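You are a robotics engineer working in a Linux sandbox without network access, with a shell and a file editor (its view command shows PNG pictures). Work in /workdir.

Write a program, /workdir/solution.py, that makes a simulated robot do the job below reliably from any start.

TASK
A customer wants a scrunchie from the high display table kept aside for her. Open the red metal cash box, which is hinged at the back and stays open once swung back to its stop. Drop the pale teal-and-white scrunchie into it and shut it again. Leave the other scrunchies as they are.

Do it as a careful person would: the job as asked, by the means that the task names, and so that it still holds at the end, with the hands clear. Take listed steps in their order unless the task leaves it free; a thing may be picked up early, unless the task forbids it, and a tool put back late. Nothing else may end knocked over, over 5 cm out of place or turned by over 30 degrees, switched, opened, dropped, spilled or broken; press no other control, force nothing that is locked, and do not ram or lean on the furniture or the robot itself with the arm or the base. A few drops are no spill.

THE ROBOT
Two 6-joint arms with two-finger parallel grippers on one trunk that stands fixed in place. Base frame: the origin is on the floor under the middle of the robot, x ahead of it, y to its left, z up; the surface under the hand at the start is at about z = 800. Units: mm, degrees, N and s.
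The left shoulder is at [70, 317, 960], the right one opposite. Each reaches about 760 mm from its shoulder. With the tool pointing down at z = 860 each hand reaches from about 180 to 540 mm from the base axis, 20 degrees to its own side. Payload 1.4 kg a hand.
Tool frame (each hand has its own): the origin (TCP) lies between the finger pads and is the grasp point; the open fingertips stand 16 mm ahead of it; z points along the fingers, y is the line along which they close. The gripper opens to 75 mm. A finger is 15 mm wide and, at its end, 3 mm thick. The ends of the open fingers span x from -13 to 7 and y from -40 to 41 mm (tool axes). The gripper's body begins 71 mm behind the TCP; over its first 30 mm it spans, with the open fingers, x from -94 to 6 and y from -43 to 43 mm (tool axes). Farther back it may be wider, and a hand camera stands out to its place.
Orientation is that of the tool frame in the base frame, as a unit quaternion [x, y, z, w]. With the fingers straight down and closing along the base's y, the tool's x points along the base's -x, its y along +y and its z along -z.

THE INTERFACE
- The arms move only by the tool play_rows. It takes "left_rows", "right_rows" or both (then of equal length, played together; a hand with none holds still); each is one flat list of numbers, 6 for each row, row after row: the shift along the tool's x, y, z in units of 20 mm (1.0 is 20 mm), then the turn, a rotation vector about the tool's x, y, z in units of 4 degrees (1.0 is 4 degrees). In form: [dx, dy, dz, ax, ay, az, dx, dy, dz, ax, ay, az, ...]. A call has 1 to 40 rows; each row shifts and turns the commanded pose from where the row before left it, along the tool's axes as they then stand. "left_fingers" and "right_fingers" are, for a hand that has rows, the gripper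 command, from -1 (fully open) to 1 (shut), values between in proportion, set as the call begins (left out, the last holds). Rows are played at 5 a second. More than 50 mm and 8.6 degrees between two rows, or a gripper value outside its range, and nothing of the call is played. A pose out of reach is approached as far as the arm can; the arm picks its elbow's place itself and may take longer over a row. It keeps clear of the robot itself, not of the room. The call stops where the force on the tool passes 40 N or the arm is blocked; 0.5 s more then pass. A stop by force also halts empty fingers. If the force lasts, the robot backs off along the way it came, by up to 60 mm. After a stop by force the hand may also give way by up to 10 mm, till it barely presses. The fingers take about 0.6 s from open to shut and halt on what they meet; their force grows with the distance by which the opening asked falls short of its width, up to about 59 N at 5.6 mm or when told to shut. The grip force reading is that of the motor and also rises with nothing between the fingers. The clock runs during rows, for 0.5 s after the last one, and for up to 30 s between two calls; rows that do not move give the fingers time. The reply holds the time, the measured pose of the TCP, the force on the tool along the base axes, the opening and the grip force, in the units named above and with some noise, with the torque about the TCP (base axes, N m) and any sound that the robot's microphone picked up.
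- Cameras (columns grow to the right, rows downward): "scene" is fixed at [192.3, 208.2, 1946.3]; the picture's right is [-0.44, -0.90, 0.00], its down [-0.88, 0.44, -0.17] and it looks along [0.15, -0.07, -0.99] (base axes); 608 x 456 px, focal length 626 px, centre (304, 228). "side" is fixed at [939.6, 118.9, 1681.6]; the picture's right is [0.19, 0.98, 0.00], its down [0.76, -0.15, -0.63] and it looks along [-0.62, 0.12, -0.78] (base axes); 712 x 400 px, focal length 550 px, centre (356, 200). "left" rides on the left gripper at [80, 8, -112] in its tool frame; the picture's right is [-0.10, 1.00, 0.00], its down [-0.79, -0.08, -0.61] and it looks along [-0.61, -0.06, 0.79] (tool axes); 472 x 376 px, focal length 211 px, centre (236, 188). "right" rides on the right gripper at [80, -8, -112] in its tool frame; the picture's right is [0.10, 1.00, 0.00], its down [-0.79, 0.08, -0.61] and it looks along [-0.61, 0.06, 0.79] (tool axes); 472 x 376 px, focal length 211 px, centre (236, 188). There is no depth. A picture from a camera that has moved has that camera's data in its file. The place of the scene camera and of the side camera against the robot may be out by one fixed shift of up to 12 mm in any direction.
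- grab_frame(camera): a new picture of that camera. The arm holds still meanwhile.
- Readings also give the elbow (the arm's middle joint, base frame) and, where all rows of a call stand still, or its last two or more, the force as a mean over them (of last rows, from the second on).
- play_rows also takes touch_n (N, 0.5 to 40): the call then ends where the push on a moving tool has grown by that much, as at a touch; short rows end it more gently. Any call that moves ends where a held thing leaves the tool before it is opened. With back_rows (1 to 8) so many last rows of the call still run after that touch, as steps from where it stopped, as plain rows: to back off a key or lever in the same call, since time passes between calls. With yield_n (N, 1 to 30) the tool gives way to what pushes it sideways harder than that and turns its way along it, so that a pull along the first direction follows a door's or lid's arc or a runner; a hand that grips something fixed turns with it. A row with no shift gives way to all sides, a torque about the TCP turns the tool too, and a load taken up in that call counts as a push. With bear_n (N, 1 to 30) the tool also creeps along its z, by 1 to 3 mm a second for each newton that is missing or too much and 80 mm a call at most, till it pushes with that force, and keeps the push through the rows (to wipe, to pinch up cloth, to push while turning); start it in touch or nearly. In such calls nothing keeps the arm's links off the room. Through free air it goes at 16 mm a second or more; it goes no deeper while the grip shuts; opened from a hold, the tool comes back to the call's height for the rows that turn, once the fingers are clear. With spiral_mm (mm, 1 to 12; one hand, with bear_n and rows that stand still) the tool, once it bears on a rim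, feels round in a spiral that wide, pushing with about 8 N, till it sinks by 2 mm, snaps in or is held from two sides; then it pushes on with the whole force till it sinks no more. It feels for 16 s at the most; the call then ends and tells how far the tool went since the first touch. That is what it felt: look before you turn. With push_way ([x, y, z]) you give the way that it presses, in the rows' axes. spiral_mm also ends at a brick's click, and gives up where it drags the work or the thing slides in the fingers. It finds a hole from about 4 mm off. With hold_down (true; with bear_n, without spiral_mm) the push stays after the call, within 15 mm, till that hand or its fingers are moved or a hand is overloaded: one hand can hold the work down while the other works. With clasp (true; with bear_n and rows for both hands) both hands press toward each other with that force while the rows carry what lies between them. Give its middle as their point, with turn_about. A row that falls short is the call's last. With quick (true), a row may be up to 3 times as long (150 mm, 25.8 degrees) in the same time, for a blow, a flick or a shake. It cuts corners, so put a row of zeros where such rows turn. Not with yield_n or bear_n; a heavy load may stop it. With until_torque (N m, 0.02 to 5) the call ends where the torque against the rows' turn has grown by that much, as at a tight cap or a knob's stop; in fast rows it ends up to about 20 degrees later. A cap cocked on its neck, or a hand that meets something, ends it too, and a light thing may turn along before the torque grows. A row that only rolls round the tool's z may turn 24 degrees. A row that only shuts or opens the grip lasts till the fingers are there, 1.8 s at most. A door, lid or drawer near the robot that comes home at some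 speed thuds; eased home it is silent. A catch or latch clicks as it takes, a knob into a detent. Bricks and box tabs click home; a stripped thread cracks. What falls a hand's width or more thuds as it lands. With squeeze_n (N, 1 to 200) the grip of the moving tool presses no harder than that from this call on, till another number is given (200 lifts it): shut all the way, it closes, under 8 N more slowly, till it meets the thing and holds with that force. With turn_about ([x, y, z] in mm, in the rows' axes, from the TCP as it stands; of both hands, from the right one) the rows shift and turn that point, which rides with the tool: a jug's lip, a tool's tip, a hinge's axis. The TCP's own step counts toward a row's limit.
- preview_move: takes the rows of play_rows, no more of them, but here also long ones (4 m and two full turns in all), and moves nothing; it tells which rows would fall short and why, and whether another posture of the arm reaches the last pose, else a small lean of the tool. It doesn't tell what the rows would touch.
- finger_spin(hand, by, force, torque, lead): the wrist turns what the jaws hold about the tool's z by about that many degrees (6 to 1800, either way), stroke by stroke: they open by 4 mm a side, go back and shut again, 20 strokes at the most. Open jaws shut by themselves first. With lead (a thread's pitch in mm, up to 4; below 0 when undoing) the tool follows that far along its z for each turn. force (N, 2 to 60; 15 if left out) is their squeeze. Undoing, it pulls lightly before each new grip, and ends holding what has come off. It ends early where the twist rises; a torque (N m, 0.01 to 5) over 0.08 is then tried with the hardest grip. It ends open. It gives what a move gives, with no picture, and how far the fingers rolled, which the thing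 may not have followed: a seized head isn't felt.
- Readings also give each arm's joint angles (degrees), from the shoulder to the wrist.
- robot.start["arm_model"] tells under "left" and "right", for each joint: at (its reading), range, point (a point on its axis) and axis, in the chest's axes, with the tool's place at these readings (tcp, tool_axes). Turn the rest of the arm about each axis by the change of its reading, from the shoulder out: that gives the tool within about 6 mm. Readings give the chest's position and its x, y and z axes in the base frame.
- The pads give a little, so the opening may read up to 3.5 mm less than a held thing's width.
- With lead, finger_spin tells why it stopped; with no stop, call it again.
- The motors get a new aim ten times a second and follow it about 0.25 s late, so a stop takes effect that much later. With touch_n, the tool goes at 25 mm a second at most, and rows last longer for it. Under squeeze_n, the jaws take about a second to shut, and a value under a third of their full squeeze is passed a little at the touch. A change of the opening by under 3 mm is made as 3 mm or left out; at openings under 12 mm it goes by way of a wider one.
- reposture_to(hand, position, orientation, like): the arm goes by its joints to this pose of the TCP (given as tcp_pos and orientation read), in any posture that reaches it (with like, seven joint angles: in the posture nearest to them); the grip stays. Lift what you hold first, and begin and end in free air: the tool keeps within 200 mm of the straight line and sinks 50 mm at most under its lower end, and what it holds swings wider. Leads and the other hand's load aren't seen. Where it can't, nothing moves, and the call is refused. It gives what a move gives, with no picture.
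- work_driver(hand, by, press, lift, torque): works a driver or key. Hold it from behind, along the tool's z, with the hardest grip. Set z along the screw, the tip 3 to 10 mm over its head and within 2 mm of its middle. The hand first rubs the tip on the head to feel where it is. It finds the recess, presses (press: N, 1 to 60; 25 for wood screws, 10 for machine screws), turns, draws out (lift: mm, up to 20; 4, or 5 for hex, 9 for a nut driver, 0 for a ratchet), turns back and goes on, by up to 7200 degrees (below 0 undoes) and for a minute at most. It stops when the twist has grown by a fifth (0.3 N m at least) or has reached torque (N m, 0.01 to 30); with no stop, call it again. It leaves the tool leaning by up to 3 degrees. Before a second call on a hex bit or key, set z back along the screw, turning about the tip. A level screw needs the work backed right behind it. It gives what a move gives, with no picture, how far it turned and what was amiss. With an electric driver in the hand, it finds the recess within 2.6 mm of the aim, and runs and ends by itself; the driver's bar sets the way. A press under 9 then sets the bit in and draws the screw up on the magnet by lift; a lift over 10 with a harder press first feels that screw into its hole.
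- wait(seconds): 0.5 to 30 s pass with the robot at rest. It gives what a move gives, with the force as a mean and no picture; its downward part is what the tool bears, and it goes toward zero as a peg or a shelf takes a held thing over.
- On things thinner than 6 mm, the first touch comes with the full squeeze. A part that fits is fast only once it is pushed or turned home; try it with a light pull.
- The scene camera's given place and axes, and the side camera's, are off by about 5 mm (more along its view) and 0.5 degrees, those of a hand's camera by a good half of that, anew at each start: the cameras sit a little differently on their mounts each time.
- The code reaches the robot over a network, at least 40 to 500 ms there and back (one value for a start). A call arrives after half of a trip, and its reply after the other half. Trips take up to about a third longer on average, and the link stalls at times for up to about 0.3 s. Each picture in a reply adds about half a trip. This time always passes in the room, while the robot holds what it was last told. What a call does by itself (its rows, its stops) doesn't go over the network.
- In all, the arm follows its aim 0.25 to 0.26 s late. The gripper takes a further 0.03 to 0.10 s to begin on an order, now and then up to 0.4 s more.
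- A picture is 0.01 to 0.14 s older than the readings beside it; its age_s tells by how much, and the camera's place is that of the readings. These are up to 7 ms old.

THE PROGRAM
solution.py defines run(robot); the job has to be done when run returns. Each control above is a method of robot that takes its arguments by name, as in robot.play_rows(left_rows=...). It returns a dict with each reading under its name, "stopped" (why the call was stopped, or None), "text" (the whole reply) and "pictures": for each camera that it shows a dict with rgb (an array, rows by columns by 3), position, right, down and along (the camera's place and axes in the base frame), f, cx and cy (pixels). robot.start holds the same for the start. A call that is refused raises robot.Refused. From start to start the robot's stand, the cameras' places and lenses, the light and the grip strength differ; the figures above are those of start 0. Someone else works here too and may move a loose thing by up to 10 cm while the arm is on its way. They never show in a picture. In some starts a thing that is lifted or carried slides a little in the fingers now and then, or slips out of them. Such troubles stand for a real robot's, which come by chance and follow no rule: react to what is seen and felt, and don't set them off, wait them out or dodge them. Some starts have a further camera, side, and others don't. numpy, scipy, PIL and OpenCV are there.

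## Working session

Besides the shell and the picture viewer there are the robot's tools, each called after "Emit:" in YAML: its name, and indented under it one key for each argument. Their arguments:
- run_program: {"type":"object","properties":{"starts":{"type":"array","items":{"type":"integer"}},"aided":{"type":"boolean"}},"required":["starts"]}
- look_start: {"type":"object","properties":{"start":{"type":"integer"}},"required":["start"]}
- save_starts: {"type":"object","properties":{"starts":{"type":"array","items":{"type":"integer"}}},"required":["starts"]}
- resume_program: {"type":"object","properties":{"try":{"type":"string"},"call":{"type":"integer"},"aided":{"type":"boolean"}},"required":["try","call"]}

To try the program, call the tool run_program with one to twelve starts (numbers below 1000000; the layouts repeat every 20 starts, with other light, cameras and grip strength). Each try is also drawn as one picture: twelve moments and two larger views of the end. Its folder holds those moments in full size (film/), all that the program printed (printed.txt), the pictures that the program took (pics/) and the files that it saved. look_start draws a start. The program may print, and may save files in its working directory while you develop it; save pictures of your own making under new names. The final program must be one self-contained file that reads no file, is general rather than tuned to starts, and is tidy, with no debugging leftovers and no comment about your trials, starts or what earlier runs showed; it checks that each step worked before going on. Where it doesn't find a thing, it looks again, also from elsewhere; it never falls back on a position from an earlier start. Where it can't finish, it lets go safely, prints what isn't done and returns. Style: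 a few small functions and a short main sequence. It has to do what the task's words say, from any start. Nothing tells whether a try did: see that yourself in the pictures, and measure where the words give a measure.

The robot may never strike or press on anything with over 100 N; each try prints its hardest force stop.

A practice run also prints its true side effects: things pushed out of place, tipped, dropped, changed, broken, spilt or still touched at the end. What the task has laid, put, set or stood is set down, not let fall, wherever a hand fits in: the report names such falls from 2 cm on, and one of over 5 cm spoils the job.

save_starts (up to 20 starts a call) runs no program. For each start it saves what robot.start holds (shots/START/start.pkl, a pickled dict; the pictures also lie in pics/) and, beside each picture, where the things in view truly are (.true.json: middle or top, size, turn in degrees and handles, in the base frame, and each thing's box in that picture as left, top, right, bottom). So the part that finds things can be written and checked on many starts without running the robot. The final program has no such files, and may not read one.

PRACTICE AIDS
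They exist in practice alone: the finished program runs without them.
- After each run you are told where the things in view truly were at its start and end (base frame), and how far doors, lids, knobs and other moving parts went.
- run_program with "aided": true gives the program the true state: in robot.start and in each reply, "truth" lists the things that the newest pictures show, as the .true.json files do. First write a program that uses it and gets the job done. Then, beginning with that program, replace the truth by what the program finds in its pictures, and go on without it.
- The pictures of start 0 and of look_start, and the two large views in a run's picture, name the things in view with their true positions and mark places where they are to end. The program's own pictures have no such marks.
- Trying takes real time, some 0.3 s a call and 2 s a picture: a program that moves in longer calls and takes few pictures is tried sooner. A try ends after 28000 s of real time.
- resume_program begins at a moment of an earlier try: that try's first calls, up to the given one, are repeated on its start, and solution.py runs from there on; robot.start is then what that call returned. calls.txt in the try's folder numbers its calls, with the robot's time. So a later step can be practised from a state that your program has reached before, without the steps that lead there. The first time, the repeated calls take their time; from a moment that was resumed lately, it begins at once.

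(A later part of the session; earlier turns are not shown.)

```bash
cd /workdir && cat src/c_job.py
```

```text
# ---------------------------------------------------------------- finding things

TIP = (3, 0, 16)
CLEAR = TABLE + 245  # the fingertips pass over the display at this height
ASIDE = {"left": hand_pose((210, 470, CLEAR), 10, 75), "right": hand_pose((215, -260, CLEAR), 20, 75)}
LOOKOUTS = [hand_pose((200, 100, CLEAR + 15), -25, 72), hand_pose((200, 120, CLEAR + 15), 15, 72),
            hand_pose((300, 130, CLEAR + 15), 15, 65)]  # from the floor under the arm


def in_box(belief, place, heading, pitch, roll=0, point=TIP):
    return belief.box() @ hand_pose(place, heading, pitch, roll, point)


def likeliest(view, guesses, *search):
    """The two guesses whose shadows suit the view best, each with its score and shift."""
    found = [(*view.search(guess, *search), guess) for guess in guesses]
    return sorted(found, key=lambda entry: -entry[0])[:2]


def lid_guesses(belief, loose, lids=(0, LID_STOP)):
    for lid in lids:
        guess = belief.copy()
        guess.loosen("box", loose)
        guess.reset("lid", lid, 1)
        yield guess


def box_guesses(view, belief):
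    """Boxes of every heading, about where the view shows a red patch of their size."""
    def placed(shift, heading):
        guess = belief.copy()
        guess["box"] = (*view.place(belief, TABLE + 40, shift)[:2], belief["box"][2], heading)
        return guess

    _, patch = view.search(placed((0, 0), 0), BOX_PARTS, redness, 400)
    for heading in range(-60, 61, 10):
        yield from lid_guesses(placed(patch, heading), (200, 200, 0, 20))


def lid_agrees(view, belief):
    """How well the colour where an open lid would stand goes with the believed lid, from 0 to 1."""
    shut = [(LID, lambda known: known.lid(0))]
    red = view.shade(belief, lambda known: known.lid(LID_STOP), LID_FACE, redness, shut)
    return red if belief.lid_is_up() else 1 - red


def match_box(view, guesses, reach):
    fits = [(score, *view.fit(guess, BOX_PARTS, redness, ["box", "lid", "tilt"], shift))
            for score, shift, guess in likeliest(view, guesses, BOX_PARTS, redness, reach)]
    score, fitted, share = max(fits, key=lambda fit: fit[0] + fit[2] + lid_agrees(view, fit[1]))
    NOTE("box", view, fitted, BOX_PARTS, redness, score, [f'{f[0] + f[2]:.2f}+{lid_agrees(view, f[1]):.2f}' for f in fits], share)
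    if share < 0.6 and not view.arm:  # the edge of what hides the box may have passed for its own
        fitted.loosen("box", (25, 25, 0, 2))
    return fitted if score > 0.3 and share > 0.35 else None


def scrunchie_guesses(view, belief):
    guess = belief.copy()
    guess.reset("scrunchie", view.place(belief, TABLE + 150), (300, 300, 100))
    guess.reset("ruffle", 1, 2)
    guess.reset("lean", 0, 1)
    return [guess]


def leaning_guesses(belief):
    yield belief
    for way in np.arange(6) * np.pi / 3:
        guess = belief.copy()
        guess.reset("lean", (35 * np.cos(way), 35 * np.sin(way)), 15)
        yield guess


def spot_scrunchie(view, guesses, reach):
    """Takes a bearing on the teal scrunchie; those from several views give its place."""
    def middle(belief):
        return view.pixels(belief, Belief.scrunchie, [(0, 0, 0)])[0]

    region = (SURROUNDINGS, Belief.spot)
    score, shift, guess = likeliest(view, guesses, SCRUNCHIE_PARTS, tealness, reach, region)[0]
    seen, scale = middle(guess) + shift, view.scale(guess, guess["scrunchie"])
    fitted = guess.fitted(guess, lambda belief: middle(belief) - seen, ["scrunchie", view.name], 10 * scale)
    NOTE("scrunchie", view, fitted, SCRUNCHIE_PARTS, paleness, score, f'{shift} miss {norm(middle(fitted) - seen) / scale:.0f}', 0)
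    return fitted if score > 0.3 else None


def match_scrunchie(views, guesses):
    """Lays the ring's outline on all the views; of equally good fits, the most level one is taken."""
    fits = []
    for guess in guesses:
        shares = []
        for view in views:
            score, shift = view.search(guess, SCRUNCHIE_PARTS, tealness, 48)
            scale = view.scale(guess, guess["scrunchie"])
            guess, share = view.fit(guess, SCRUNCHIE_PARTS, paleness, ["scrunchie", "ruffle", "lean"], shift,
                                    3 + scale * np.array([12, 6, 4, 3]), max(1, 2 * scale))
            shares.append(share if score > 0.3 else 0)
        fits.append((np.mean(shares) - norm(guess["lean"]) / 300, guess))
    quality, fitted = max(fits, key=lambda fit: fit[0])
    NOTE("scrunchie", view, fitted, SCRUNCHIE_PARTS, paleness, score, ' '.join(f'{f[0]:.2f}' for f in fits), quality)
    return fitted if quality > (0.45 if len(views) > 1 else 0.3) else None


def survey(rig, name, guesses, match):
    """Searches the whole of the fixed cameras' views for a thing, and failing that the hand's."""
    step_aside(rig)
    found = None
    for view in map(rig.view, rig.fixed):
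        found = (match(view, [found], 100) if found else match(view, guesses(view, rig.belief), 400)) or found
    for lookout in LOOKOUTS:
        if not found and rig.move(rig.hand, shifted(lookout, (*rig.hand.foot, 0)), still=1):
            view = rig.look()
            found = match(view, guesses(view, rig.belief), 300)
    if not rig.accept(found):
        raise Unfinished(f"the {name} was not found")


def step_aside(rig):
    """Takes the working hand back, up and out of the fixed cameras' way."""
    hand = rig.where(rig.hand)
    if hand[2, 3] < CLEAR - 30:
        hand = hand @ pose((0, 0, -20))
        rig.move(rig.hand, hand, shifted(hand, (0, 0, CLEAR - hand[2, 3])), step=20)
    rig.move(rig.hand, ASIDE[rig.hand.side])


def find_box(rig):
    """Finds the box with all that was believed of it and of the cameras set aside."""
    rig.belief.forget()
    survey(rig, "cash box", box_guesses, match_box)
    rig.sightings.append(rig.belief.spot())


def sight_box(rig, lids=(LID_STOP,)):
    """Checks the box with the hand's camera; tells whether it was near where it was believed."""
    view = rig.look()
    return rig.accept(match_box(view, lid_guesses(rig.belief, (4, 4, 0, 1), lids), 40))


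def sight_front(rig, arm, loose):
    """The same from close before the shut box, by its lock and its body, for its lid glares here."""
    view, guess = rig.view(arm.side), rig.belief.copy()
    guess.loosen("box", loose)
    score, shift = view.search(guess, LOCK_PARTS, plainness, 48)
    guess, share = view.fit(guess, LOCK_PARTS, plainness, ["box"], shift, (4, 3, 2), 0.8)
    NOTE("box", view, guess, LOCK_PARTS, plainness, score, shift, share)
    return score > 0.3 and share > 0.5 and rig.accept(
        view.fit(guess, BOX_PARTS[:1], redness, ["box"], reaches=(6, 3, 3), hiders=BOX_PARTS)[0])


def on_table(belief):
    """Whether the scrunchie has fallen onto the pale table, against which its outline is no use."""
    x, y, z = apply(inv(belief.box()), belief["scrunchie"])
    return z < 80 and (abs(x) > 90 or abs(y) > 130)


def sight_scrunchie(rig):
    view, belief = rig.look(), rig.belief
    belief.loosen("scrunchie", (5, 5, 0) if on_table(belief) else (1, 1, 0))
    return rig.accept(spot_scrunchie(view, [belief], 48) if on_table(belief)
                      else match_scrunchie([view], [belief]))


def box_is_open(rig):
    """Brings the hand over the box and finds out how it stands."""
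    for side in (15, 15, 50, -25):
        rig.move(rig.hand, in_box(rig.belief, (-80, side, 190), 0, 68), still=1)
        rig.restate(rig.hand)
        if sight_box(rig, (0, LID_STOP)):
            return rig.belief.lid_is_up()
        find_box(rig)
    raise Unfinished("the cash box was not made out from close by")


def line_up(rig, arm, goal, sight, far, near, tolerance):
    """Runs a hand up to `goal(near)` till it arrives true, for its joints stick and sag.

    Gives the shift that makes a command come true, or None if the target is lost.
    """
    lead = np.zeros(3)
    for _ in range(7):
        run_up = [shifted(goal(out), lead) for out in (far, near)]
        if not (rig.move(arm, *run_up, step=7, still=2) and sight()):
            return None
        error = (goal(near) - rig.where(arm))[:3, 3]
        SAY('servo', error @ rig.belief.box()[:3, :3], lead)
        if np.all(abs(error @ rig.belief.box()[:3, :3]) < tolerance):
            break
        lead += 0.65 * error
    return (rig.belief.true(arm.side, arm.aim) - rig.where(arm))[:3, 3]


# ---------------------------------------------------------------- opening

PIVOT = (-2, 0, 16)  # the fingertips' upper corner
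GRASP = np.array([-88, 0, 55])  # where it lies when they hold the lip
PROP = 52  # the helper's opening while it brakes the box
SPARE = {"left": 15, "right": 55}  # reach left unused in the swing; the right elbow has the stands before it


def at_lip(belief, angle, pitch=51, out=0):
    """The hand's pose with the fingertips beside the lid's lip, or `out` mm short of it."""
    return belief.lid(angle) @ hand_pose((-85 - out, 0, 59), 0, pitch - angle, point=PIVOT)


def holds_lip(rig):
    return 65 < rig.hand.width < 72.5


def pinch_lip(rig):
    """Takes the lip by its ends, which fit narrowly between the open fingers."""
    def goal(out):
        return at_lip(rig.belief, 0, out=out)

    def sight():
        return sight_front(rig, hand, (1, 1, 0, 0.2))

    hand = rig.hand
    rig.move(hand, goal(45), still=1, opening=75)
    found = sight_front(rig, hand, (6, 6, 0, 1.5))
    lead = line_up(rig, hand, goal, sight, 28, 9, (5, 1.1, 2.5)) if found else None
    if lead is None:
        return False
    rig.move(hand, shifted(goal(-3), lead), step=4, still=1)
    calm = hand.aim
    rig.push(hand, calm, (2, 0, 0), step=4)
    for _ in range(6):
        rig.push(hand, calm, (4, 0, 0), step=4)
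        if apply(inv(rig.belief.box()) @ rig.where(hand), PIVOT)[2] < GRASP[2] + 1.8:
            break
        calm = shifted(calm, (0, 0, -1.5))
    rig.grip(hand, 0, squeeze_n=200)
    rig.play({hand: [calm]})
    SAY('pinch', rig.hand.width, apply(inv(rig.belief.box()) @ rig.where(rig.hand), PIVOT))
    return holds_lip(rig)


def follow_lip(rig, part):
    """Tells from the hand on the lip where the box is, and its "tilt" or else its "lid"'s angle."""
    belief, hand = rig.belief, rig.where(rig.hand)
    lip, axis = apply(hand, PIVOT), HEEL if part == "tilt" else HINGE
    heights = np.array([apply(inv(belief.spot()), lip)[2], GRASP[2]]) - axis[2]
    now, shut = np.degrees(np.arcsin(np.clip(heights / norm(GRASP - axis), -1, 1)))
    belief.reset("tilt", 0, 0.05)
    belief.reset("lid", 0, 0.05)
    belief.reset(part, now - shut, 0.8)
    belief["box"] = (*belief["box"][:3], np.degrees(np.arctan2(-hand[0, 1], hand[1, 1])))
    belief["box"] += np.append((lip - apply(belief.lid(), GRASP))[:2], (0, 0))


def lid_is_free(rig):
    """Tells whether the lid alone is lifted: the red inside then shows where the lock would be."""
    follow_lip(rig, "tilt")
    lock = [(-83, y, z) for y in range(-6, 7, 3) for z in range(26, 39, 3)]
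    free = holds_lip(rig) and rig.look().shade(rig.belief, Belief.box, lock, redness) > 0.8
    SAY('foot', free, TRUTH.get('cash box lid', {}).get('now'))
    return free


def lift_lip(rig):
    """Lifts the lip a little, and far enough from the trunk for the helper to get under it."""
    hand, belief = rig.hand, rig.belief
    follow_lip(rig, "tilt")
    room = pose((np.clip(450 - rig.spot[0, 3], 0, 100), 0, 0))
    raised = rig.spot @ room @ turn_about(HEEL, (0, 11, 0)) @ inv(belief.box()) @ rig.where(hand)
    lead = np.array([0, 0, 10.0])
    for _ in range(4):
        rig.move(hand, shifted(raised, lead), step=8, turn=3, still=2)
        error = (raised - rig.where(hand))[:3, 3]
        SHOW(rig, f'tilt {error}')
        if not holds_lip(rig) or np.all(abs(error) < (12, 12, 3)):
            break
        lead += 0.8 * error
    return holds_lip(rig)


def at_wall(rig, out, pitch):
    """The helper's pose with one fingertip on the table and one on the box, or `out` mm short."""
    sign = rig.hand.sign
    return rig.belief.spot() @ hand_pose((-72, 2 * sign, 47), 24 * sign, pitch, 88 * sign,
                                         (0, PROP / 2 * sign, 16 + out))


def way_to_wall(rig):
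    """The helper's way there, close to the trunk and clear of the displays."""
    sign = rig.hand.sign
    return [ASIDE[rig.helper.side], hand_pose((150, -120 * sign, 1020), 50 * sign, 56, -10 * sign),
            rig.belief.spot() @ hand_pose((-300, -98 * sign, 180), 41 * sign, 58), at_wall(rig, 75, 27)]


def prop_wall(rig):
    """Sets the helper against the box's front, under the lip."""
    def goal(out):
        return at_wall(rig, out, pitch)

    def lowest(pitch):
        return [shifted(at_wall(rig, out, pitch), (0, 0, -8)) for out in (50, 0)]

    def sight():
        return sight_front(rig, helper, 0)

    helper = rig.helper
    follow_lip(rig, "tilt")
    if not sight():
        return False
    pitch = rig.pitch_for(helper, lowest, (25, 27, 29, 31))
    lead = line_up(rig, helper, goal, sight, 50, 22, (10, 5, 3))
    if lead is None or not rig.move(helper, shifted(goal(0), lead - (0, 0, 6)), step=5, still=1):
        return False
    rig.push(helper, helper.aim, (5, 0, -4), step=8)
    SHOW(rig, f'stem3 {pitch}')
    return holds_lip(rig)


def pry(rig):
    """Draws the box against the helper's fingertip, which brakes its body, and lifts the lip harder."""
    hand, helper, axes = rig.hand, rig.helper, rig.belief.box()[:3, :3]
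    start, post, moved, lift = hand.read, helper.read, np.zeros(3), 7
    for step in range(20):
        push = min(10 + 6 * step, 23)
        pull = hand.strain(axes @ (-push - 1, 0, lift)) @ shifted(start, axes @ (moved * (1, 0, 1)))
        brake = helper.strain(axes @ (push, 0.15 * push * hand.sign, -3 - 0.27 * push)) @ post
        done = rig.play({hand: [pull], helper: [brake]}, step=10, turn=2, still=2)
        jump = (hand.read - start)[:3, 3] @ axes - moved
        moved += jump
        SHOW(rig, f'pull {push} {lift:.1f} {norm((helper.aim - helper.read)[:3, 3]):.0f}')
        gave = jump[2] > 7 or norm(jump) > 14 or moved[2] > 27
        if gave or not done or not holds_lip(rig) or lid_is_free(rig):
            break
        lift += 1.3 if jump[2] < 2.5 else 0.3
    rig.relax(hand, helper)
    SHOW(rig, f'pull end')


def free_catch(rig):
    """A firm catch outweighs the box, and then it takes both hands to free it."""
    helper = rig.helper
    if lift_lip(rig) and not lid_is_free(rig):
        way = way_to_wall(rig)
        if rig.move(helper, *way, opening=PROP) and prop_wall(rig):
            pry(rig)
        rig.move(helper, rig.where(helper) @ pose((0, 0, -40)), step=8)
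        passed = 1 + np.argmin([norm((goal - rig.where(helper))[:3, 3]) for goal in way])
        rig.move(helper, *way[:passed][::-1], step=20)
        rig.restate(helper)
    if not lid_is_free(rig):
        return False
    follow_lip(rig, "lid")
    rig.move(rig.hand, at_lip(rig.belief, 22, 56), step=8, still=2)
    return lid_is_free(rig)


def slide_box(rig, part):
    """Slides the box by its lip back to its spot, where the lid swings clear of its neighbours."""
    for _ in range(4):
        follow_lip(rig, part)
        off = inv(rig.belief.spot()) @ rig.spot
        SHOW(rig, f'slide {off[:2, 3]} {apply(off, HINGE)[1]:.1f}')
        if not holds_lip(rig) or np.all(np.abs([*off[:2, 3], apply(off, HINGE)[1]]) < (12, 6, 5)):
            break
        goal = rig.spot @ inv(rig.belief.spot()) @ rig.belief.true(rig.hand.side, rig.hand.aim)
        rig.move(rig.hand, goal, step=5, turn=2, still=1)
    return holds_lip(rig)


def swing_open(rig):
    """Takes the lip along its arc, with the hand tilting along as far as it can.

    A hand that lags too much would roll off the lip; it stops short, and the lid sinks to its stop.
    """
    steepest = [rig.pitch_for(rig.hand, lambda pitch: [at_lip(rig.belief, angle, pitch)], range(78, 33, -4),
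                              SPARE[rig.hand.side]) for angle in (45, 85, LID_STOP)]
    angles = np.linspace(rig.belief["lid"][0] + 3, LID_STOP, 37)
    pitches = np.interp(angles, (10, 45, 85, LID_STOP), (50, *steepest))
    rig.move(rig.hand, *[at_lip(rig.belief, angle, pitch) for angle, pitch in zip(angles, pitches)
                         if angle < max(90, pitch + 42)], step=10, still=2, squeeze_n=30)
    SHOW(rig, f'swing {steepest}')


def let_go(rig):
    rig.relax(rig.hand)
    rig.grip(rig.hand, 75)
    rig.move(rig.hand, shifted(rig.where(rig.hand), rig.belief.spot()[:3, :3] @ (-50, 0, 15)), step=12)
    rig.belief.reset("tilt", 0, 0.05)
    rig.belief.loosen("box", (5, 5, 0, 2))


def open_box(rig):
    if rig.belief.lid_is_up():
        return True
    if pinch_lip(rig):
        if rig.spot is None:  # where it first stood, even if someone has moved it since
            rig.spot = rig.sightings[0] @ inv(rig.sightings[-1]) @ rig.belief.spot() @ pose((0, 2, 0))
        if free_catch(rig) and slide_box(rig, "lid"):
            swing_open(rig)
        elif slide_box(rig, "tilt"):
            rig.belief.reset("tilt", 0, 0.05)
            rig.move(rig.hand, at_lip(rig.belief, 0), step=5, still=1)
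    let_go(rig)
    return box_is_open(rig)


# ---------------------------------------------------------------- the scrunchie

ASTRIDE = 54  # the opening that puts one finger into the ring's middle


def astride(wall, heading, roll, pitch, out=None):
    """The hand's pose astride a ring's wall, `out` mm short of it, or else clear above it."""
    slope, roll_sine, pitch_sine, pitch_cosine = np.radians(min(90, pitch + 10)), *np.sin(
        np.radians([roll, pitch, 90 - pitch]))
    ahead, tip = 12 * pitch_cosine * abs(roll_sine), max(wall[2] - 12 * pitch_sine, TABLE + 7)
    if out is None:
        out = max(80, (CLEAR - tip) / np.sin(slope))
    place = (ahead - out * np.cos(slope), 0, tip + out * np.sin(slope))
    return pose((*wall[:2], 0), (0, 0, heading)) @ hand_pose(place, 0, pitch, roll, (2, 0, 15))


def far_off(rig):
    return rig.hand.distance(rig.belief["scrunchie"]) > 560


def ring_grasp(rig):
    """Where to take the scrunchie's wall, and the hand's heading and roll for it.

    That is at its right; at its top if it leans; at its front if it is far off or down beside the tray.
    """
    belief, lean = rig.belief, rig.belief["lean"]
    heading = rig.hand.bearing(belief["scrunchie"]) if far_off(rig) else belief["box"][3]
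    way = heading + (180 + 5 * rig.hand.sign if far_off(rig) or on_table(belief) else -90)
    if norm(lean) > 15:
        way = np.degrees(np.arctan2(lean[0], -lean[1]))
    wall = apply(belief.scrunchie() @ pose(turn=(0, 0, way)), (29, 0, 0))
    return wall, heading, (heading - way) % 180 - 90


def at_ring(rig, pitch, out=None):
    return astride(*ring_grasp(rig), pitch, out)


def holds_scrunchie(rig):
    return 4 < rig.hand.width < 40


def ring_pitch(rig, flat=False):
    """The steepest pitch that reaches the scrunchie with some to spare, or else the flattest."""
    def path(pitch):
        return [at_ring(rig, pitch + (-6 if flat else 3), out) for out in (None, 50, 0)]

    return rig.pitch_for(rig.hand, path, range(60, 80, 5) if flat else range(78, 25, -5))


def locate_scrunchie(rig):
    """Looks at it from two places above, which gives its height and tells whether it leans."""
    survey(rig, "teal scrunchie", scrunchie_guesses, spot_scrunchie)
    pitch, (_, heading, roll), views = ring_pitch(rig), ring_grasp(rig), []
    for side in (50, -30):
        above = apply(pose(rig.belief["scrunchie"], (0, 0, heading)), (-20, side, 0))
        rig.move(rig.hand, astride(above, heading, roll if far_off(rig) else 0, pitch),
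                 still=1, opening=ASTRIDE)
        views.append(rig.look())
        if not rig.accept(spot_scrunchie(views[-1], [rig.belief], 160)):
            return False
    return on_table(rig.belief) or rig.accept(match_scrunchie(views, leaning_guesses(rig.belief)))


def pick_scrunchie(rig, pitch):
    def goal(out=None):
        return at_ring(rig, pitch, out)

    hand = rig.hand
    rig.move(hand, goal())
    lead = line_up(rig, hand, goal, lambda: sight_scrunchie(rig), 60, 35, (3, 3, 5))
    if lead is not None and rig.move(hand, shifted(goal(0), lead), step=6, still=2):
        SAY('down', (goal(0) - rig.where(hand))[:3, 3] @ goal(0)[:3, :3], hand.force)
        rig.grip(hand, 0, squeeze_n=20)
        SAY('grip', hand.width)
    rig.move(hand, goal(), step=10)
    return holds_scrunchie(rig)


def way_to_floor(rig, pitch):
    """The hand's way over the box and down, steep enough to fit in, till the ring is on its floor."""
    belief, (_, heading, roll), steep = rig.belief, ring_grasp(rig), max(pitch, 62)
    held = inv(at_ring(rig, pitch, 0)) @ belief.scrunchie()
    ring = apply(hand_pose((0, 0, 0), 0, steep, roll, TIP) @ held, SCRUNCHIE.ends)
    return [in_box(belief, (20, 130, 240), heading - belief["box"][3], pitch, roll),
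            in_box(belief, (-25, 20, 170), 0, steep, roll),
            in_box(belief, (5, 20, 3 - ring[..., 2].min()), 0, steep, roll)]


def carry_scrunchie(rig, pitch):
    """Takes it over the box; tells whether it is still held and the box stands open below it."""
    rig.move(rig.hand, *way_to_floor(rig, pitch)[:2], step=20, still=1)
    return (sight_box(rig) or box_is_open(rig)) and holds_scrunchie(rig)


def lay_scrunchie(rig, resting):
    """Lets it go just short of the hand's pose in which it would rest, and draws back."""
    def short(out):
        return shifted(resting @ pose((0, 0, -out / 2)), (0, 0, out / 2))

    hand = rig.hand
    rig.move(hand, short(80), step=15)
    rig.move(hand, short(40), step=12)
    rig.move(hand, short(9), step=6, still=1)
    SHOW(rig, 'laid')
    rig.relax(hand)
    rig.grip(hand, ASTRIDE)
    rig.move(hand, resting @ pose((0, 0, -45)), short(110), step=15)


def put_back(rig):
    """Returns the scrunchie to where it was taken from, if it is held."""
    if holds_scrunchie(rig):
        step_aside(rig)
        pitch = ring_pitch(rig, flat=on_table(rig.belief))
        rig.move(rig.hand, at_ring(rig, pitch))
        lay_scrunchie(rig, at_ring(rig, pitch, 0))


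def scrunchie_in_box(rig):
    """Tells whether teal shows on the floor of the box and none across its rim."""
    view = rig.look()
    floor, rim = (view.shade(rig.belief, Belief.box, part, tealness) for part in (BOX_FLOOR, BOX_RIM))
    SAY('in box', f'{floor:.3f} {rim:.3f}')
    return floor > 0.02 > rim


def stow_scrunchie(rig):
    if locate_scrunchie(rig):
        pitch = ring_pitch(rig, flat=on_table(rig.belief))
        SAY('pitch', pitch)
        if pick_scrunchie(rig, pitch) and carry_scrunchie(rig, pitch):
            lay_scrunchie(rig, way_to_floor(rig, pitch)[-1])
    put_back(rig)
    return box_is_open(rig) and scrunchie_in_box(rig)


# ---------------------------------------------------------------- shutting

CAGE = 62  # the opening with the lid's edge between the fingers


def at_edge(rig, angle, pitch, depth, upper, gap=0):
    """The pose with the lid's front edge between the fingers, `depth` mm up the upper or lower pad.

    An arm that comes from far to one side keeps some of its slant, so as to reach.
    """
    edge, pad = ((-80, 58, 78), CAGE / 2 - gap) if upper else ((-83, 58, 53), -CAGE / 2)
    sign, slant = rig.hand.sign, rig.hand.bearing(rig.belief["box"]) - rig.belief["box"][3]
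    kept = pose(turn=(0, (slant - np.clip(slant, -28, 28)) * sign, 0))
    return (rig.belief.lid(angle) @ hand_pose(edge, 0, pitch - angle, 90 * sign) @ kept
            @ pose((-3, -pad * sign, depth - 16)))


def lower_lid(rig):
    """Tips the lid forward with the upper finger and lets it down on the lower one."""
    def around(depth, pitch):
        return at_edge(rig, LID_STOP, pitch, depth, True, 10)

    hand = rig.hand
    top = rig.pitch_for(hand, lambda pitch: [around(-25, pitch), around(25, pitch)], range(70, 39, -5), 15)
    middle = rig.pitch_for(hand, lambda pitch: [at_edge(rig, 80, pitch, 25, True)], range(66, 44, -5), 15)
    before = shifted(around(-25, top), rig.belief.box()[:3, :3] @ (-110, -5, 35))
    rig.move(hand, before, around(-25, top), still=1, opening=CAGE)
    if not (sight_box(rig) and rig.move(hand, around(25, top), step=8, still=1)):
        rig.move(hand, around(-25, top), before, step=12)
        return
    SHOW(rig, f'caged {top} {middle}')
    tipping = [at_edge(rig, angle, np.interp(angle, (80, LID_STOP), (middle, top)), 25, True)
               for angle in range(LID_STOP, 74, -5)]
    sinking = [at_edge(rig, angle, np.interp(angle, (10, 60), (44, middle)),
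                       np.interp(angle, (10, 60), (22, 30)), False) for angle in range(60, 9, -5)]
    rig.move(hand, *tipping, step=6)
    SHOW(rig, 'tipped')
    rig.move(hand, *sinking, step=9, still=1)
    SHOW(rig, 'low')
    rig.move(hand, at_edge(rig, 4, 44, 18, False), step=5, still=1)
    SHOW(rig, 'down')
    for _ in range(2):
        if rig.move(hand, at_edge(rig, 1, 44, -22, False), step=4, opening=75):
            break
    rig.move(hand, in_box(rig.belief, (-90, 40, 140), 0, 60, 70 * hand.sign))


def press_lid(rig):
    """Presses the lid's front down till the catch takes."""
    hand, above = rig.hand, in_box(rig.belief, (-58, 0, 125), 0, 70)
    rig.move(hand, above, opening=0)
    rig.move(hand, in_box(rig.belief, (-58, 0, 81), 0, 70), step=8, still=1)
    calm = hand.aim
    for force in range(5, 26, 5):
        if not rig.clicked:
            rig.push(hand, calm, (0, 0, -force), step=5)
            SHOW(rig, f'press {force}')
    rig.move(hand, above, step=12)


def return_box(rig):
    """Slides the box back to its spot if someone has moved it while it stood open."""
    if rig.spot is not None and norm((rig.spot - rig.belief.spot())[:2, 3]) > 30:
        if pinch_lip(rig):
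            slide_box(rig, "tilt")
        let_go(rig)
        box_is_open(rig)
        rig.clicked = False


def shut_box(rig):
    rig.clicked = False
    if rig.belief.lid_is_up():
        lower_lid(rig)
        if box_is_open(rig):
            return False
    return_box(rig)
    if not rig.clicked:
        press_lid(rig)
        box_is_open(rig)
    return rig.belief["lid"][0] < (50 if rig.clicked else 2)


# ---------------------------------------------------------------- the job

def take_stock(rig):
    """Finds the box, chooses the working hand and looks from close by."""
    find_box(rig)
    rig.share_work()
    box_is_open(rig)


def carry_out(rig, step):
    """Tries a step a few times; a wrong belief may be why it failed, so it starts afresh."""
    for attempt in range(5):
        if attempt:
            take_stock(rig)
        SAY('TRY', step.__name__)
        if step(rig):
            return True
    return False


def run(robot):
    rig = Rig(robot)
    to_do = {"open the cash box": open_box, "put the teal scrunchie into it": stow_scrunchie,
             "shut the cash box": shut_box}
    try:
        rig.play({arm: [ASIDE[side]] for side, arm in rig.arms.items()})
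        take_stock(rig)
        for name, step in list(to_do.items()):
            if not carry_out(rig, step):
                break
            del to_do[name]
    except (Unfinished, robot.Refused) as reason:
        print("Stopped:", reason)
        put_back(rig)
    SHOW(rig, 'end')
    rig.grip(rig.hand, 75)
    step_aside(rig)
    print("Not done: " + ", ".join(to_do) if to_do else "Done.")
```

Emit:
run_program:
  starts: [78,79,80,81,82,83,84,85,86,87,455,88]

```text
start 78: the simulator could not run this start; take another

start 79: the program ran to its end; ended at 170 s after 106 calls; force stops 0; side effects: none; picture: runs/083_start79/film.png
truly, at the start (base frame, mm): scrunchie middle [461.0, 438.0, 971.0], turned -10.0 degrees; cash box middle [422.0, 208.0, 826.0], turned -79.0 degrees; zip pouch middle [467.0, -201.0, 857.0], turned 100.0 degrees; shoe riser middle [479.0, -443.0, 828.0], turned 100.0 degrees; sneaker middle [480.0, -448.0, 904.0], turned 94.0 degrees; scrunchie middle [423.0, 467.0, 943.0], turned -110.0 degrees; scrunchie middle [454.0, 566.0, 943.0], turned -160.0 degrees; quilted handbag middle [449.0, -10.0, 880.0], turned 100.0 degrees; woven shoulder bag middle [401.0, -24.0, 1072.0], turned 100.0 degrees; pedestal tray middle [486.0, 498.0, 873.0], turned 100.0 degrees; scrunchie middle [491.0, 528.0, 971.0], turned -60.0 degrees; sneaker middle [620.0, -436.0, 848.0], turned 92.0 degrees; sweater on a hanger middle [121.0, 907.0, 941.0], turned 86.0 degrees; visor middle [654.0, -157.0, 836.0], turned 96.0 degrees; sweater on a hanger middle [75.0, 910.0, 941.0], turned 86.0 degrees; scrunchie middle [523.0, 434.0, 943.0], turned 100.0 degrees
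truly, at the end (base frame, mm): scrunchie middle [428.0, 255.0, 817.0], turned -10.0 degrees; cash box middle [433.0, 208.0, 827.0], turned -78.0 degrees; scrunchie middle [422.0, 467.0, 943.0], turned -110.0 degrees; scrunchie middle [454.0, 566.0, 943.0], turned -160.0 degrees; scrunchie middle [491.0, 528.0, 971.0], turned -60.0 degrees; woven shoulder bag middle [401.0, -24.0, 1072.0], turned 100.0 degrees; pedestal tray middle [486.0, 498.0, 873.0], turned 100.0 degrees; zip pouch middle [467.0, -201.0, 857.0], turned 100.0 degrees; scrunchie middle [523.0, 434.0, 943.0], turned 100.0 degrees; scrunchie middle [550.0, 530.0, 943.0], turned 150.0 degrees; sneaker middle [480.0, -448.0, 904.0], turned 94.0 degrees; shoe riser middle [479.0, -443.0, 828.0], turned 100.0 degrees; cash box lid middle [431.0, 208.0, 876.0], turned to -0.0 degrees (shut 0.0, open 105.0); quilted handbag middle [449.0, -12.0, 880.0], turned 100.0 degrees; trucker cap middle [450.0, 12.0, 1292.0], turned 110.0 degrees
truly, parts that move: cash box lid turns from 0 (shut) to 105 (open) degrees: -0 at the start, -0 to 105 on the way, -0 at the end
Done.

start 80: the program ran to its end; ended at 187 s after 117 calls; force stops 0; side effects: none; picture: runs/083_start80/film.png
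truly, at the start (base frame, mm): scrunchie middle [426.0, 403.0, 971.0], turned -10.0 degrees; cash box middle [386.0, 172.0, 826.0], turned -79.0 degrees; zip pouch middle [432.0, -236.0, 857.0], turned 100.0 degrees; shoe riser middle [444.0, -478.0, 828.0], turned 100.0 degrees; sneaker middle [445.0, -483.0, 904.0], turned 94.0 degrees; scrunchie middle [387.0, 432.0, 943.0], turned -110.0 degrees; scrunchie middle [418.0, 531.0, 943.0], turned -160.0 degrees; quilted handbag middle [414.0, -46.0, 880.0], turned 100.0 degrees; woven shoulder bag middle [365.0, -59.0, 1072.0], turned 100.0 degrees; pedestal tray middle [451.0, 463.0, 873.0], turned 100.0 degrees; scrunchie middle [456.0, 492.0, 971.0], turned -60.0 degrees; visor middle [618.0, -192.0, 836.0], turned 96.0 degrees; sneaker middle [585.0, -471.0, 848.0], turned 92.0 degrees; sweater on a hanger middle [85.0, 871.0, 941.0], turned 86.0 degrees; sweater on a hanger middle [40.0, 875.0, 941.0], turned 86.0 degrees; scrunchie middle [488.0, 398.0, 943.0], turned 100.0 degrees
truly, at the end (base frame, mm): scrunchie middle [393.0, 225.0, 817.0], turned -13.0 degrees; cash box middle [395.0, 174.0, 827.0], turned -77.0 degrees; scrunchie middle [387.0, 432.0, 943.0], turned -110.0 degrees; scrunchie middle [418.0, 531.0, 943.0], turned -160.0 degrees; scrunchie middle [456.0, 492.0, 971.0], turned -60.0 degrees; woven shoulder bag middle [365.0, -59.0, 1072.0], turned 100.0 degrees; pedestal tray middle [451.0, 463.0, 873.0], turned 100.0 degrees; zip pouch middle [432.0, -236.0, 857.0], turned 100.0 degrees; scrunchie middle [488.0, 399.0, 943.0], turned 100.0 degrees; scrunchie middle [514.0, 495.0, 943.0], turned 150.0 degrees; quilted handbag middle [414.0, -47.0, 880.0], turned 100.0 degrees;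 sneaker middle [445.0, -483.0, 904.0], turned 94.0 degrees; shoe riser middle [444.0, -478.0, 828.0], turned 100.0 degrees; trucker cap middle [414.0, -24.0, 1292.0], turned 110.0 degrees; cash box lid middle [393.0, 174.0, 876.0], turned to -0.0 degrees (shut 0.0, open 105.0); sweater on a hanger middle [85.0, 871.0, 941.0], turned 86.0 degrees
truly, parts that move: cash box lid turns from 0 (shut) to 105 (open) degrees: -0 at the start, -0 to 105 on the way, -0 at the end
Done.

start 81: the program ran to its end; ended at 182 s after 124 calls; force stops 0; side effects: none; picture: runs/083_start81/film.png
truly, at the start (base frame, mm): scrunchie middle [497.0, 473.0, 971.0], turned -10.0 degrees; cash box middle [457.0, 243.0, 826.0], turned -79.0 degrees; shoe riser middle [515.0, -407.0, 828.0], turned 100.0 degrees; sneaker middle [516.0, -412.0, 904.0], turned 94.0 degrees; zip pouch middle [503.0, -165.0, 857.0], turned 100.0 degrees; sneaker middle [656.0, -400.0, 848.0], turned 92.0 degrees; scrunchie middle [458.0, 502.0, 943.0], turned -110.0 degrees; sweater on a hanger middle [156.0, 942.0, 941.0], turned 86.0 degrees; scrunchie middle [489.0, 601.0, 943.0], turned -160.0 degrees; sweater on a hanger middle [111.0, 945.0, 941.0], turned 86.0 degrees; quilted handbag middle [484.0, 25.0, 880.0], turned 100.0 degrees; sweater on a hanger middle [65.0, 949.0, 941.0], turned 86.0 degrees; visor middle [689.0, -121.0, 836.0], turned 96.0 degrees; woven shoulder bag middle [436.0, 11.0, 1072.0], turned 100.0 degrees; pedestal tray middle [521.0, 534.0, 873.0], turned 100.0 degrees; sweater on a hanger middle [20.0, 952.0, 941.0], turned 86.0 degrees
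truly, at the end (base frame, mm): scrunchie middle [444.0, 298.0, 817.0], turned -3.0 degrees; cash box middle [448.0, 248.0, 827.0], turned -77.0 degrees; scrunchie middle [457.0, 502.0, 943.0], turned -110.0 degrees; scrunchie middle [489.0, 601.0, 943.0], turned -160.0 degrees; scrunchie middle [526.0, 563.0, 971.0], turned -60.0 degrees; pedestal tray middle [521.0, 534.0, 873.0], turned 100.0 degrees; woven shoulder bag middle [436.0, 11.0, 1072.0], turned 100.0 degrees; scrunchie middle [559.0, 470.0, 943.0], turned 100.0 degrees; zip pouch middle [503.0, -165.0, 857.0], turned 100.0 degrees; cash box lid middle [446.0, 247.0, 876.0], turned to -0.0 degrees (shut 0.0, open 105.0); sneaker middle [516.0, -412.0, 904.0], turned 94.0 degrees; shoe riser middle [515.0, -407.0, 828.0], turned 100.0 degrees; scrunchie middle [585.0, 565.0, 943.0], turned 150.0 degrees; quilted handbag middle [484.0, 25.0, 880.0], turned 100.0 degrees
truly, parts that move: cash box lid turns from 0 (shut) to 105 (open) degrees: -0 at the start, -0 to 105 on the way, -0 at the end
Done.

start 82: the program ran to its end; ended at 188 s after 127 calls; force stops 0; side effects: none; picture: runs/083_start82/film.png
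truly, at the start (base frame, mm): scrunchie middle [461.0, 438.0, 971.0], turned -10.0 degrees; cash box middle [422.0, 208.0, 826.0], turned -79.0 degrees; zip pouch middle [467.0, -201.0, 857.0], turned 100.0 degrees; shoe riser middle [479.0, -443.0, 828.0], turned 100.0 degrees; sneaker middle [480.0, -448.0, 904.0], turned 94.0 degrees; scrunchie middle [423.0, 467.0, 943.0], turned -110.0 degrees; scrunchie middle [454.0, 566.0, 943.0], turned -160.0 degrees; quilted handbag middle [449.0, -10.0, 880.0], turned 100.0 degrees; woven shoulder bag middle [401.0, -24.0, 1072.0], turned 100.0 degrees; pedestal tray middle [486.0, 498.0, 873.0], turned 100.0 degrees; scrunchie middle [491.0, 528.0, 971.0], turned -60.0 degrees; sneaker middle [620.0, -436.0, 848.0], turned 92.0 degrees; sweater on a hanger middle [121.0, 907.0, 941.0], turned 86.0 degrees; visor middle [654.0, -157.0, 836.0], turned 96.0 degrees; sweater on a hanger middle [75.0, 910.0, 941.0], turned 86.0 degrees; scrunchie middle [523.0, 434.0, 943.0], turned 100.0 degrees
truly, at the end (base frame, mm): scrunchie middle [428.0, 257.0, 817.0], turned -11.0 degrees; cash box middle [430.0, 209.0, 827.0], turned -77.0 degrees; scrunchie middle [423.0, 467.0, 943.0], turned -110.0 degrees; scrunchie middle [454.0, 566.0, 943.0], turned -160.0 degrees; scrunchie middle [491.0, 528.0, 971.0], turned -60.0 degrees; woven shoulder bag middle [401.0, -24.0, 1072.0], turned 100.0 degrees; pedestal tray middle [486.0, 498.0, 873.0], turned 100.0 degrees; zip pouch middle [467.0, -201.0, 857.0], turned 100.0 degrees; scrunchie middle [523.0, 434.0, 943.0], turned 100.0 degrees; scrunchie middle [550.0, 530.0, 943.0], turned 150.0 degrees; sneaker middle [480.0, -448.0, 904.0], turned 94.0 degrees; cash box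 lid middle [428.0, 209.0, 876.0], turned to -0.0 degrees (shut 0.0, open 105.0); quilted handbag middle [449.0, -12.0, 880.0], turned 100.0 degrees; shoe riser middle [479.0, -443.0, 828.0], turned 100.0 degrees; trucker cap middle [450.0, 12.0, 1292.0], turned 110.0 degrees
truly, parts that move: cash box lid turns from 0 (shut) to 105 (open) degrees: -0 at the start, -0 to 105 on the way, -0 at the end
Done.

start 83: the simulator could not run this start; take another

start 84: the program ran to its end; ended at 206 s after 126 calls; force stops 0; side effects: none; picture: runs/083_start84/film.png
truly, at the start (base frame, mm): scrunchie middle [497.0, 473.0, 971.0], turned -10.0 degrees; cash box middle [457.0, 243.0, 826.0], turned -79.0 degrees; shoe riser middle [515.0, -407.0, 828.0], turned 100.0 degrees; sneaker middle [516.0, -412.0, 904.0], turned 94.0 degrees; zip pouch middle [503.0, -165.0, 857.0], turned 100.0 degrees; sneaker middle [656.0, -400.0, 848.0], turned 92.0 degrees; scrunchie middle [458.0, 502.0, 943.0], turned -110.0 degrees; scrunchie middle [489.0, 601.0, 943.0], turned -160.0 degrees; sweater on a hanger middle [156.0, 942.0, 941.0], turned 86.0 degrees; sweater on a hanger middle [111.0, 945.0, 941.0], turned 86.0 degrees; quilted handbag middle [484.0, 25.0, 880.0], turned 100.0 degrees; visor middle [689.0, -121.0, 836.0], turned 96.0 degrees; sweater on a hanger middle [65.0, 949.0, 941.0], turned 86.0 degrees; pedestal tray middle [521.0, 534.0, 873.0], turned 100.0 degrees; woven shoulder bag middle [436.0, 11.0, 1072.0], turned 100.0 degrees; scrunchie middle [526.0, 563.0, 971.0], turned -60.0 degrees
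truly, at the end (base frame, mm): scrunchie middle [454.0, 298.0, 817.0], turned -9.0 degrees; cash box middle [454.0, 251.0, 827.0], turned -76.0 degrees; scrunchie middle [458.0, 502.0, 943.0], turned -110.0 degrees; scrunchie middle [489.0, 601.0, 943.0], turned -160.0 degrees; scrunchie middle [526.0, 563.0, 971.0], turned -60.0 degrees; pedestal tray middle [522.0, 534.0, 873.0], turned 100.0 degrees; woven shoulder bag middle [436.0, 11.0, 1072.0], turned 100.0 degrees; scrunchie middle [559.0, 470.0, 943.0], turned 100.0 degrees; zip pouch middle [503.0, -165.0, 857.0], turned 100.0 degrees; cash box lid middle [452.0, 250.0, 876.0], turned to -0.0 degrees (shut 0.0, open 105.0); sneaker middle [516.0, -412.0, 904.0], turned 94.0 degrees; shoe riser middle [515.0, -407.0, 828.0], turned 100.0 degrees; scrunchie middle [585.0, 566.0, 943.0], turned 150.0 degrees; quilted handbag middle [484.0, 25.0, 880.0], turned 100.0 degrees
truly, parts that move: cash box lid turns from 0 (shut) to 105 (open) degrees: -0 at the start, -0 to 105 on the way, -0 at the end
Done.

start 85: the program ran to its end; ended at 284 s after 191 calls; force stops 0; side effects: none; picture: runs/083_start85/film.png
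truly, at the start (base frame, mm): scrunchie middle [461.0, 438.0, 971.0], turned -10.0 degrees; cash box middle [422.0, 208.0, 826.0], turned -79.0 degrees; zip pouch middle [467.0, -201.0, 857.0], turned 100.0 degrees; shoe riser middle [479.0, -443.0, 828.0], turned 100.0 degrees; sneaker middle [480.0, -448.0, 904.0], turned 94.0 degrees; scrunchie middle [423.0, 467.0, 943.0], turned -110.0 degrees; scrunchie middle [454.0, 566.0, 943.0], turned -160.0 degrees; quilted handbag middle [449.0, -10.0, 880.0], turned 100.0 degrees; woven shoulder bag middle [401.0, -24.0, 1072.0], turned 100.0 degrees; pedestal tray middle [486.0, 498.0, 873.0], turned 100.0 degrees; scrunchie middle [491.0, 528.0, 971.0], turned -60.0 degrees; sneaker middle [620.0, -436.0, 848.0], turned 92.0 degrees; visor middle [654.0, -157.0, 836.0], turned 96.0 degrees; sweater on a hanger middle [121.0, 907.0, 941.0], turned 86.0 degrees; scrunchie middle [523.0, 434.0, 943.0], turned 100.0 degrees; sweater on a hanger middle [75.0, 910.0, 941.0], turned 86.0 degrees
truly, at the end (base frame, mm): scrunchie middle [432.0, 261.0, 817.0], turned -17.0 degrees; cash box middle [432.0, 214.0, 827.0], turned -76.0 degrees; scrunchie middle [422.0, 468.0, 943.0], turned -110.0 degrees; scrunchie middle [454.0, 566.0, 943.0], turned -160.0 degrees; scrunchie middle [491.0, 528.0, 971.0], turned -60.0 degrees; woven shoulder bag middle [401.0, -24.0, 1072.0], turned 100.0 degrees; pedestal tray middle [486.0, 498.0, 873.0], turned 100.0 degrees; zip pouch middle [467.0, -201.0, 857.0], turned 100.0 degrees; scrunchie middle [524.0, 433.0, 943.0], turned 100.0 degrees; sneaker middle [480.0, -448.0, 904.0], turned 94.0 degrees; scrunchie middle [550.0, 530.0, 943.0], turned 150.0 degrees; shoe riser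 middle [479.0, -443.0, 828.0], turned 100.0 degrees; cash box lid middle [430.0, 214.0, 876.0], turned to -0.0 degrees (shut 0.0, open 105.0); quilted handbag middle [451.0, -18.0, 880.0], turned 102.0 degrees; trucker cap middle [450.0, 12.0, 1292.0], turned 110.0 degrees
truly, parts that move: cash box lid turns from 0 (shut) to 105 (open) degrees: -0 at the start, -0 to 105 on the way, -0 at the end
Done.

start 86: the program ran to its end; ended at 167 s after 99 calls; force stops 0; side effects: none; picture: runs/083_start86/film.png
truly, at the start (base frame, mm): scrunchie middle [426.0, 403.0, 971.0], turned -10.0 degrees; cash box middle [386.0, 172.0, 826.0], turned -79.0 degrees; zip pouch middle [432.0, -236.0, 857.0], turned 100.0 degrees; shoe riser middle [444.0, -478.0, 828.0], turned 100.0 degrees; sneaker middle [445.0, -483.0, 904.0], turned 94.0 degrees; scrunchie middle [387.0, 432.0, 943.0], turned -110.0 degrees; scrunchie middle [418.0, 531.0, 943.0], turned -160.0 degrees; quilted handbag middle [414.0, -46.0, 880.0], turned 100.0 degrees; woven shoulder bag middle [365.0, -59.0, 1072.0], turned 100.0 degrees; pedestal tray middle [451.0, 463.0, 873.0], turned 100.0 degrees; scrunchie middle [456.0, 492.0, 971.0], turned -60.0 degrees; visor middle [618.0, -192.0, 836.0], turned 96.0 degrees; sneaker middle [585.0, -471.0, 848.0], turned 92.0 degrees; sweater on a hanger middle [85.0, 871.0, 941.0], turned 86.0 degrees; scrunchie middle [488.0, 398.0, 943.0], turned 100.0 degrees; scrunchie middle [514.0, 495.0, 943.0], turned 150.0 degrees
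truly, at the end (base frame, mm): scrunchie middle [386.0, 223.0, 817.0], turned -14.0 degrees; cash box middle [384.0, 177.0, 827.0], turned -79.0 degrees; scrunchie middle [387.0, 432.0, 943.0], turned -110.0 degrees; scrunchie middle [418.0, 531.0, 943.0], turned -160.0 degrees; woven shoulder bag middle [365.0, -59.0, 1072.0], turned 100.0 degrees; scrunchie middle [456.0, 492.0, 971.0], turned -60.0 degrees; pedestal tray middle [451.0, 463.0, 873.0], turned 100.0 degrees; zip pouch middle [432.0, -236.0, 857.0], turned 100.0 degrees; scrunchie middle [489.0, 398.0, 943.0], turned 101.0 degrees; scrunchie middle [514.0, 495.0, 943.0], turned 150.0 degrees; quilted handbag middle [414.0, -46.0, 880.0], turned 100.0 degrees; sneaker middle [445.0, -483.0, 904.0], turned 94.0 degrees; cash box lid middle [382.0, 177.0, 876.0], turned to -0.0 degrees (shut 0.0, open 105.0); shoe riser middle [444.0, -478.0, 828.0], turned 100.0 degrees; trucker cap middle [414.0, -24.0, 1292.0], turned 110.0 degrees; sweater on a hanger middle [85.0, 871.0, 941.0], turned 86.0 degrees
truly, parts that move: cash box lid turns from 0 (shut) to 105 (open) degrees: -0 at the start, -0 to 105 on the way, -0 at the end
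Done.

start 87: the program ran to its end; ended at 165 s after 93 calls; force stops 0; side effects: none; picture: runs/083_start87/film.png
truly, at the start (base frame, mm): scrunchie middle [497.0, 473.0, 971.0], turned -10.0 degrees; cash box middle [457.0, 243.0, 826.0], turned -79.0 degrees; shoe riser middle [514.0, -406.0, 828.0], turned 99.0 degrees; sneaker middle [515.0, -411.0, 904.0], turned 93.0 degrees; zip pouch middle [503.0, -165.0, 857.0], turned 100.0 degrees; sneaker middle [656.0, -400.0, 848.0], turned 92.0 degrees; scrunchie middle [458.0, 502.0, 943.0], turned -110.0 degrees; scrunchie middle [489.0, 601.0, 943.0], turned -160.0 degrees; sweater on a hanger middle [156.0, 942.0, 941.0], turned 86.0 degrees; quilted handbag middle [484.0, 25.0, 880.0], turned 100.0 degrees; sweater on a hanger middle [111.0, 945.0, 941.0], turned 86.0 degrees; visor middle [689.0, -121.0, 836.0], turned 96.0 degrees; pedestal tray middle [521.0, 534.0, 873.0], turned 100.0 degrees; woven shoulder bag middle [436.0, 11.0, 1072.0], turned 100.0 degrees; scrunchie middle [526.0, 563.0, 971.0], turned -60.0 degrees; sweater on a hanger middle [65.0, 949.0, 941.0], turned 86.0 degrees
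truly, at the end (base frame, mm): scrunchie middle [455.0, 288.0, 817.0], turned -11.0 degrees; cash box middle [454.0, 243.0, 827.0], turned -79.0 degrees; scrunchie middle [458.0, 503.0, 943.0], turned -110.0 degrees; scrunchie middle [489.0, 601.0, 943.0], turned -160.0 degrees; scrunchie middle [526.0, 563.0, 971.0], turned -60.0 degrees; pedestal tray middle [521.0, 534.0, 873.0], turned 100.0 degrees; woven shoulder bag middle [436.0, 11.0, 1072.0], turned 100.0 degrees; zip pouch middle [503.0, -165.0, 857.0], turned 100.0 degrees; scrunchie middle [559.0, 469.0, 943.0], turned 100.0 degrees; cash box lid middle [452.0, 242.0, 876.0], turned to -0.0 degrees (shut 0.0, open 105.0); sneaker middle [515.0, -411.0, 904.0], turned 93.0 degrees; shoe riser middle [514.0, -406.0, 828.0], turned 99.0 degrees; scrunchie middle [585.0, 565.0, 943.0], turned 150.0 degrees; quilted handbag middle [484.0, 25.0, 880.0], turned 100.0 degrees
truly, parts that move: cash box lid turns from 0 (shut) to 105 (open) degrees: -0 at the start, -0 to 105 on the way, -0 at the end
Done.

start 455: the simulator could not run this start; take another

start 88: the program ran to its end; ended at 203 s after 118 calls; force stops 0; side effects: none; picture: runs/083_start88/film.png
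truly, at the start (base frame, mm): scrunchie middle [460.0, 439.0, 971.0], turned -11.0 degrees; cash box middle [422.0, 208.0, 826.0], turned -79.0 degrees; zip pouch middle [467.0, -201.0, 857.0], turned 100.0 degrees; shoe riser middle [479.0, -443.0, 828.0], turned 100.0 degrees; sneaker middle [480.0, -448.0, 904.0], turned 94.0 degrees; scrunchie middle [422.0, 469.0, 943.0], turned -111.0 degrees; scrunchie middle [455.0, 567.0, 943.0], turned -161.0 degrees; quilted handbag middle [449.0, -10.0, 880.0], turned 100.0 degrees; woven shoulder bag middle [401.0, -24.0, 1072.0], turned 100.0 degrees; pedestal tray middle [486.0, 499.0, 873.0], turned 99.0 degrees; scrunchie middle [491.0, 528.0, 971.0], turned -61.0 degrees; sneaker middle [620.0, -436.0, 848.0], turned 92.0 degrees; visor middle [654.0, -157.0, 836.0], turned 96.0 degrees; sweater on a hanger middle [121.0, 907.0, 941.0], turned 86.0 degrees; scrunchie middle [522.0, 434.0, 943.0], turned 99.0 degrees; sweater on a hanger middle [75.0, 910.0, 941.0], turned 86.0 degrees
truly, at the end (base frame, mm): scrunchie middle [434.0, 252.0, 817.0], turned -14.0 degrees; cash box middle [434.0, 208.0, 826.0], turned -82.0 degrees; scrunchie middle [422.0, 469.0, 943.0], turned -111.0 degrees; scrunchie middle [455.0, 567.0, 943.0], turned -161.0 degrees; scrunchie middle [491.0, 528.0, 971.0], turned -61.0 degrees; woven shoulder bag middle [401.0, -24.0, 1072.0], turned 100.0 degrees; pedestal tray middle [486.0, 499.0, 873.0], turned 99.0 degrees; scrunchie middle [525.0, 433.0, 943.0], turned 98.0 degrees; zip pouch middle [467.0, -201.0, 857.0], turned 100.0 degrees; scrunchie middle [550.0, 530.0, 943.0], turned 149.0 degrees; sneaker middle [480.0, -448.0, 904.0], turned 94.0 degrees; cash box lid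 middle [432.0, 208.0, 876.0], turned to -0.0 degrees (shut 0.0, open 105.0); shoe riser middle [479.0, -443.0, 828.0], turned 100.0 degrees; quilted handbag middle [449.0, -12.0, 880.0], turned 100.0 degrees; trucker cap middle [450.0, 12.0, 1292.0], turned 110.0 degrees
truly, parts that move: cash box lid turns from 0 (shut) to 105 (open) degrees: -0 at the start, -0 to 105 on the way, -0 at the end
Done.
```

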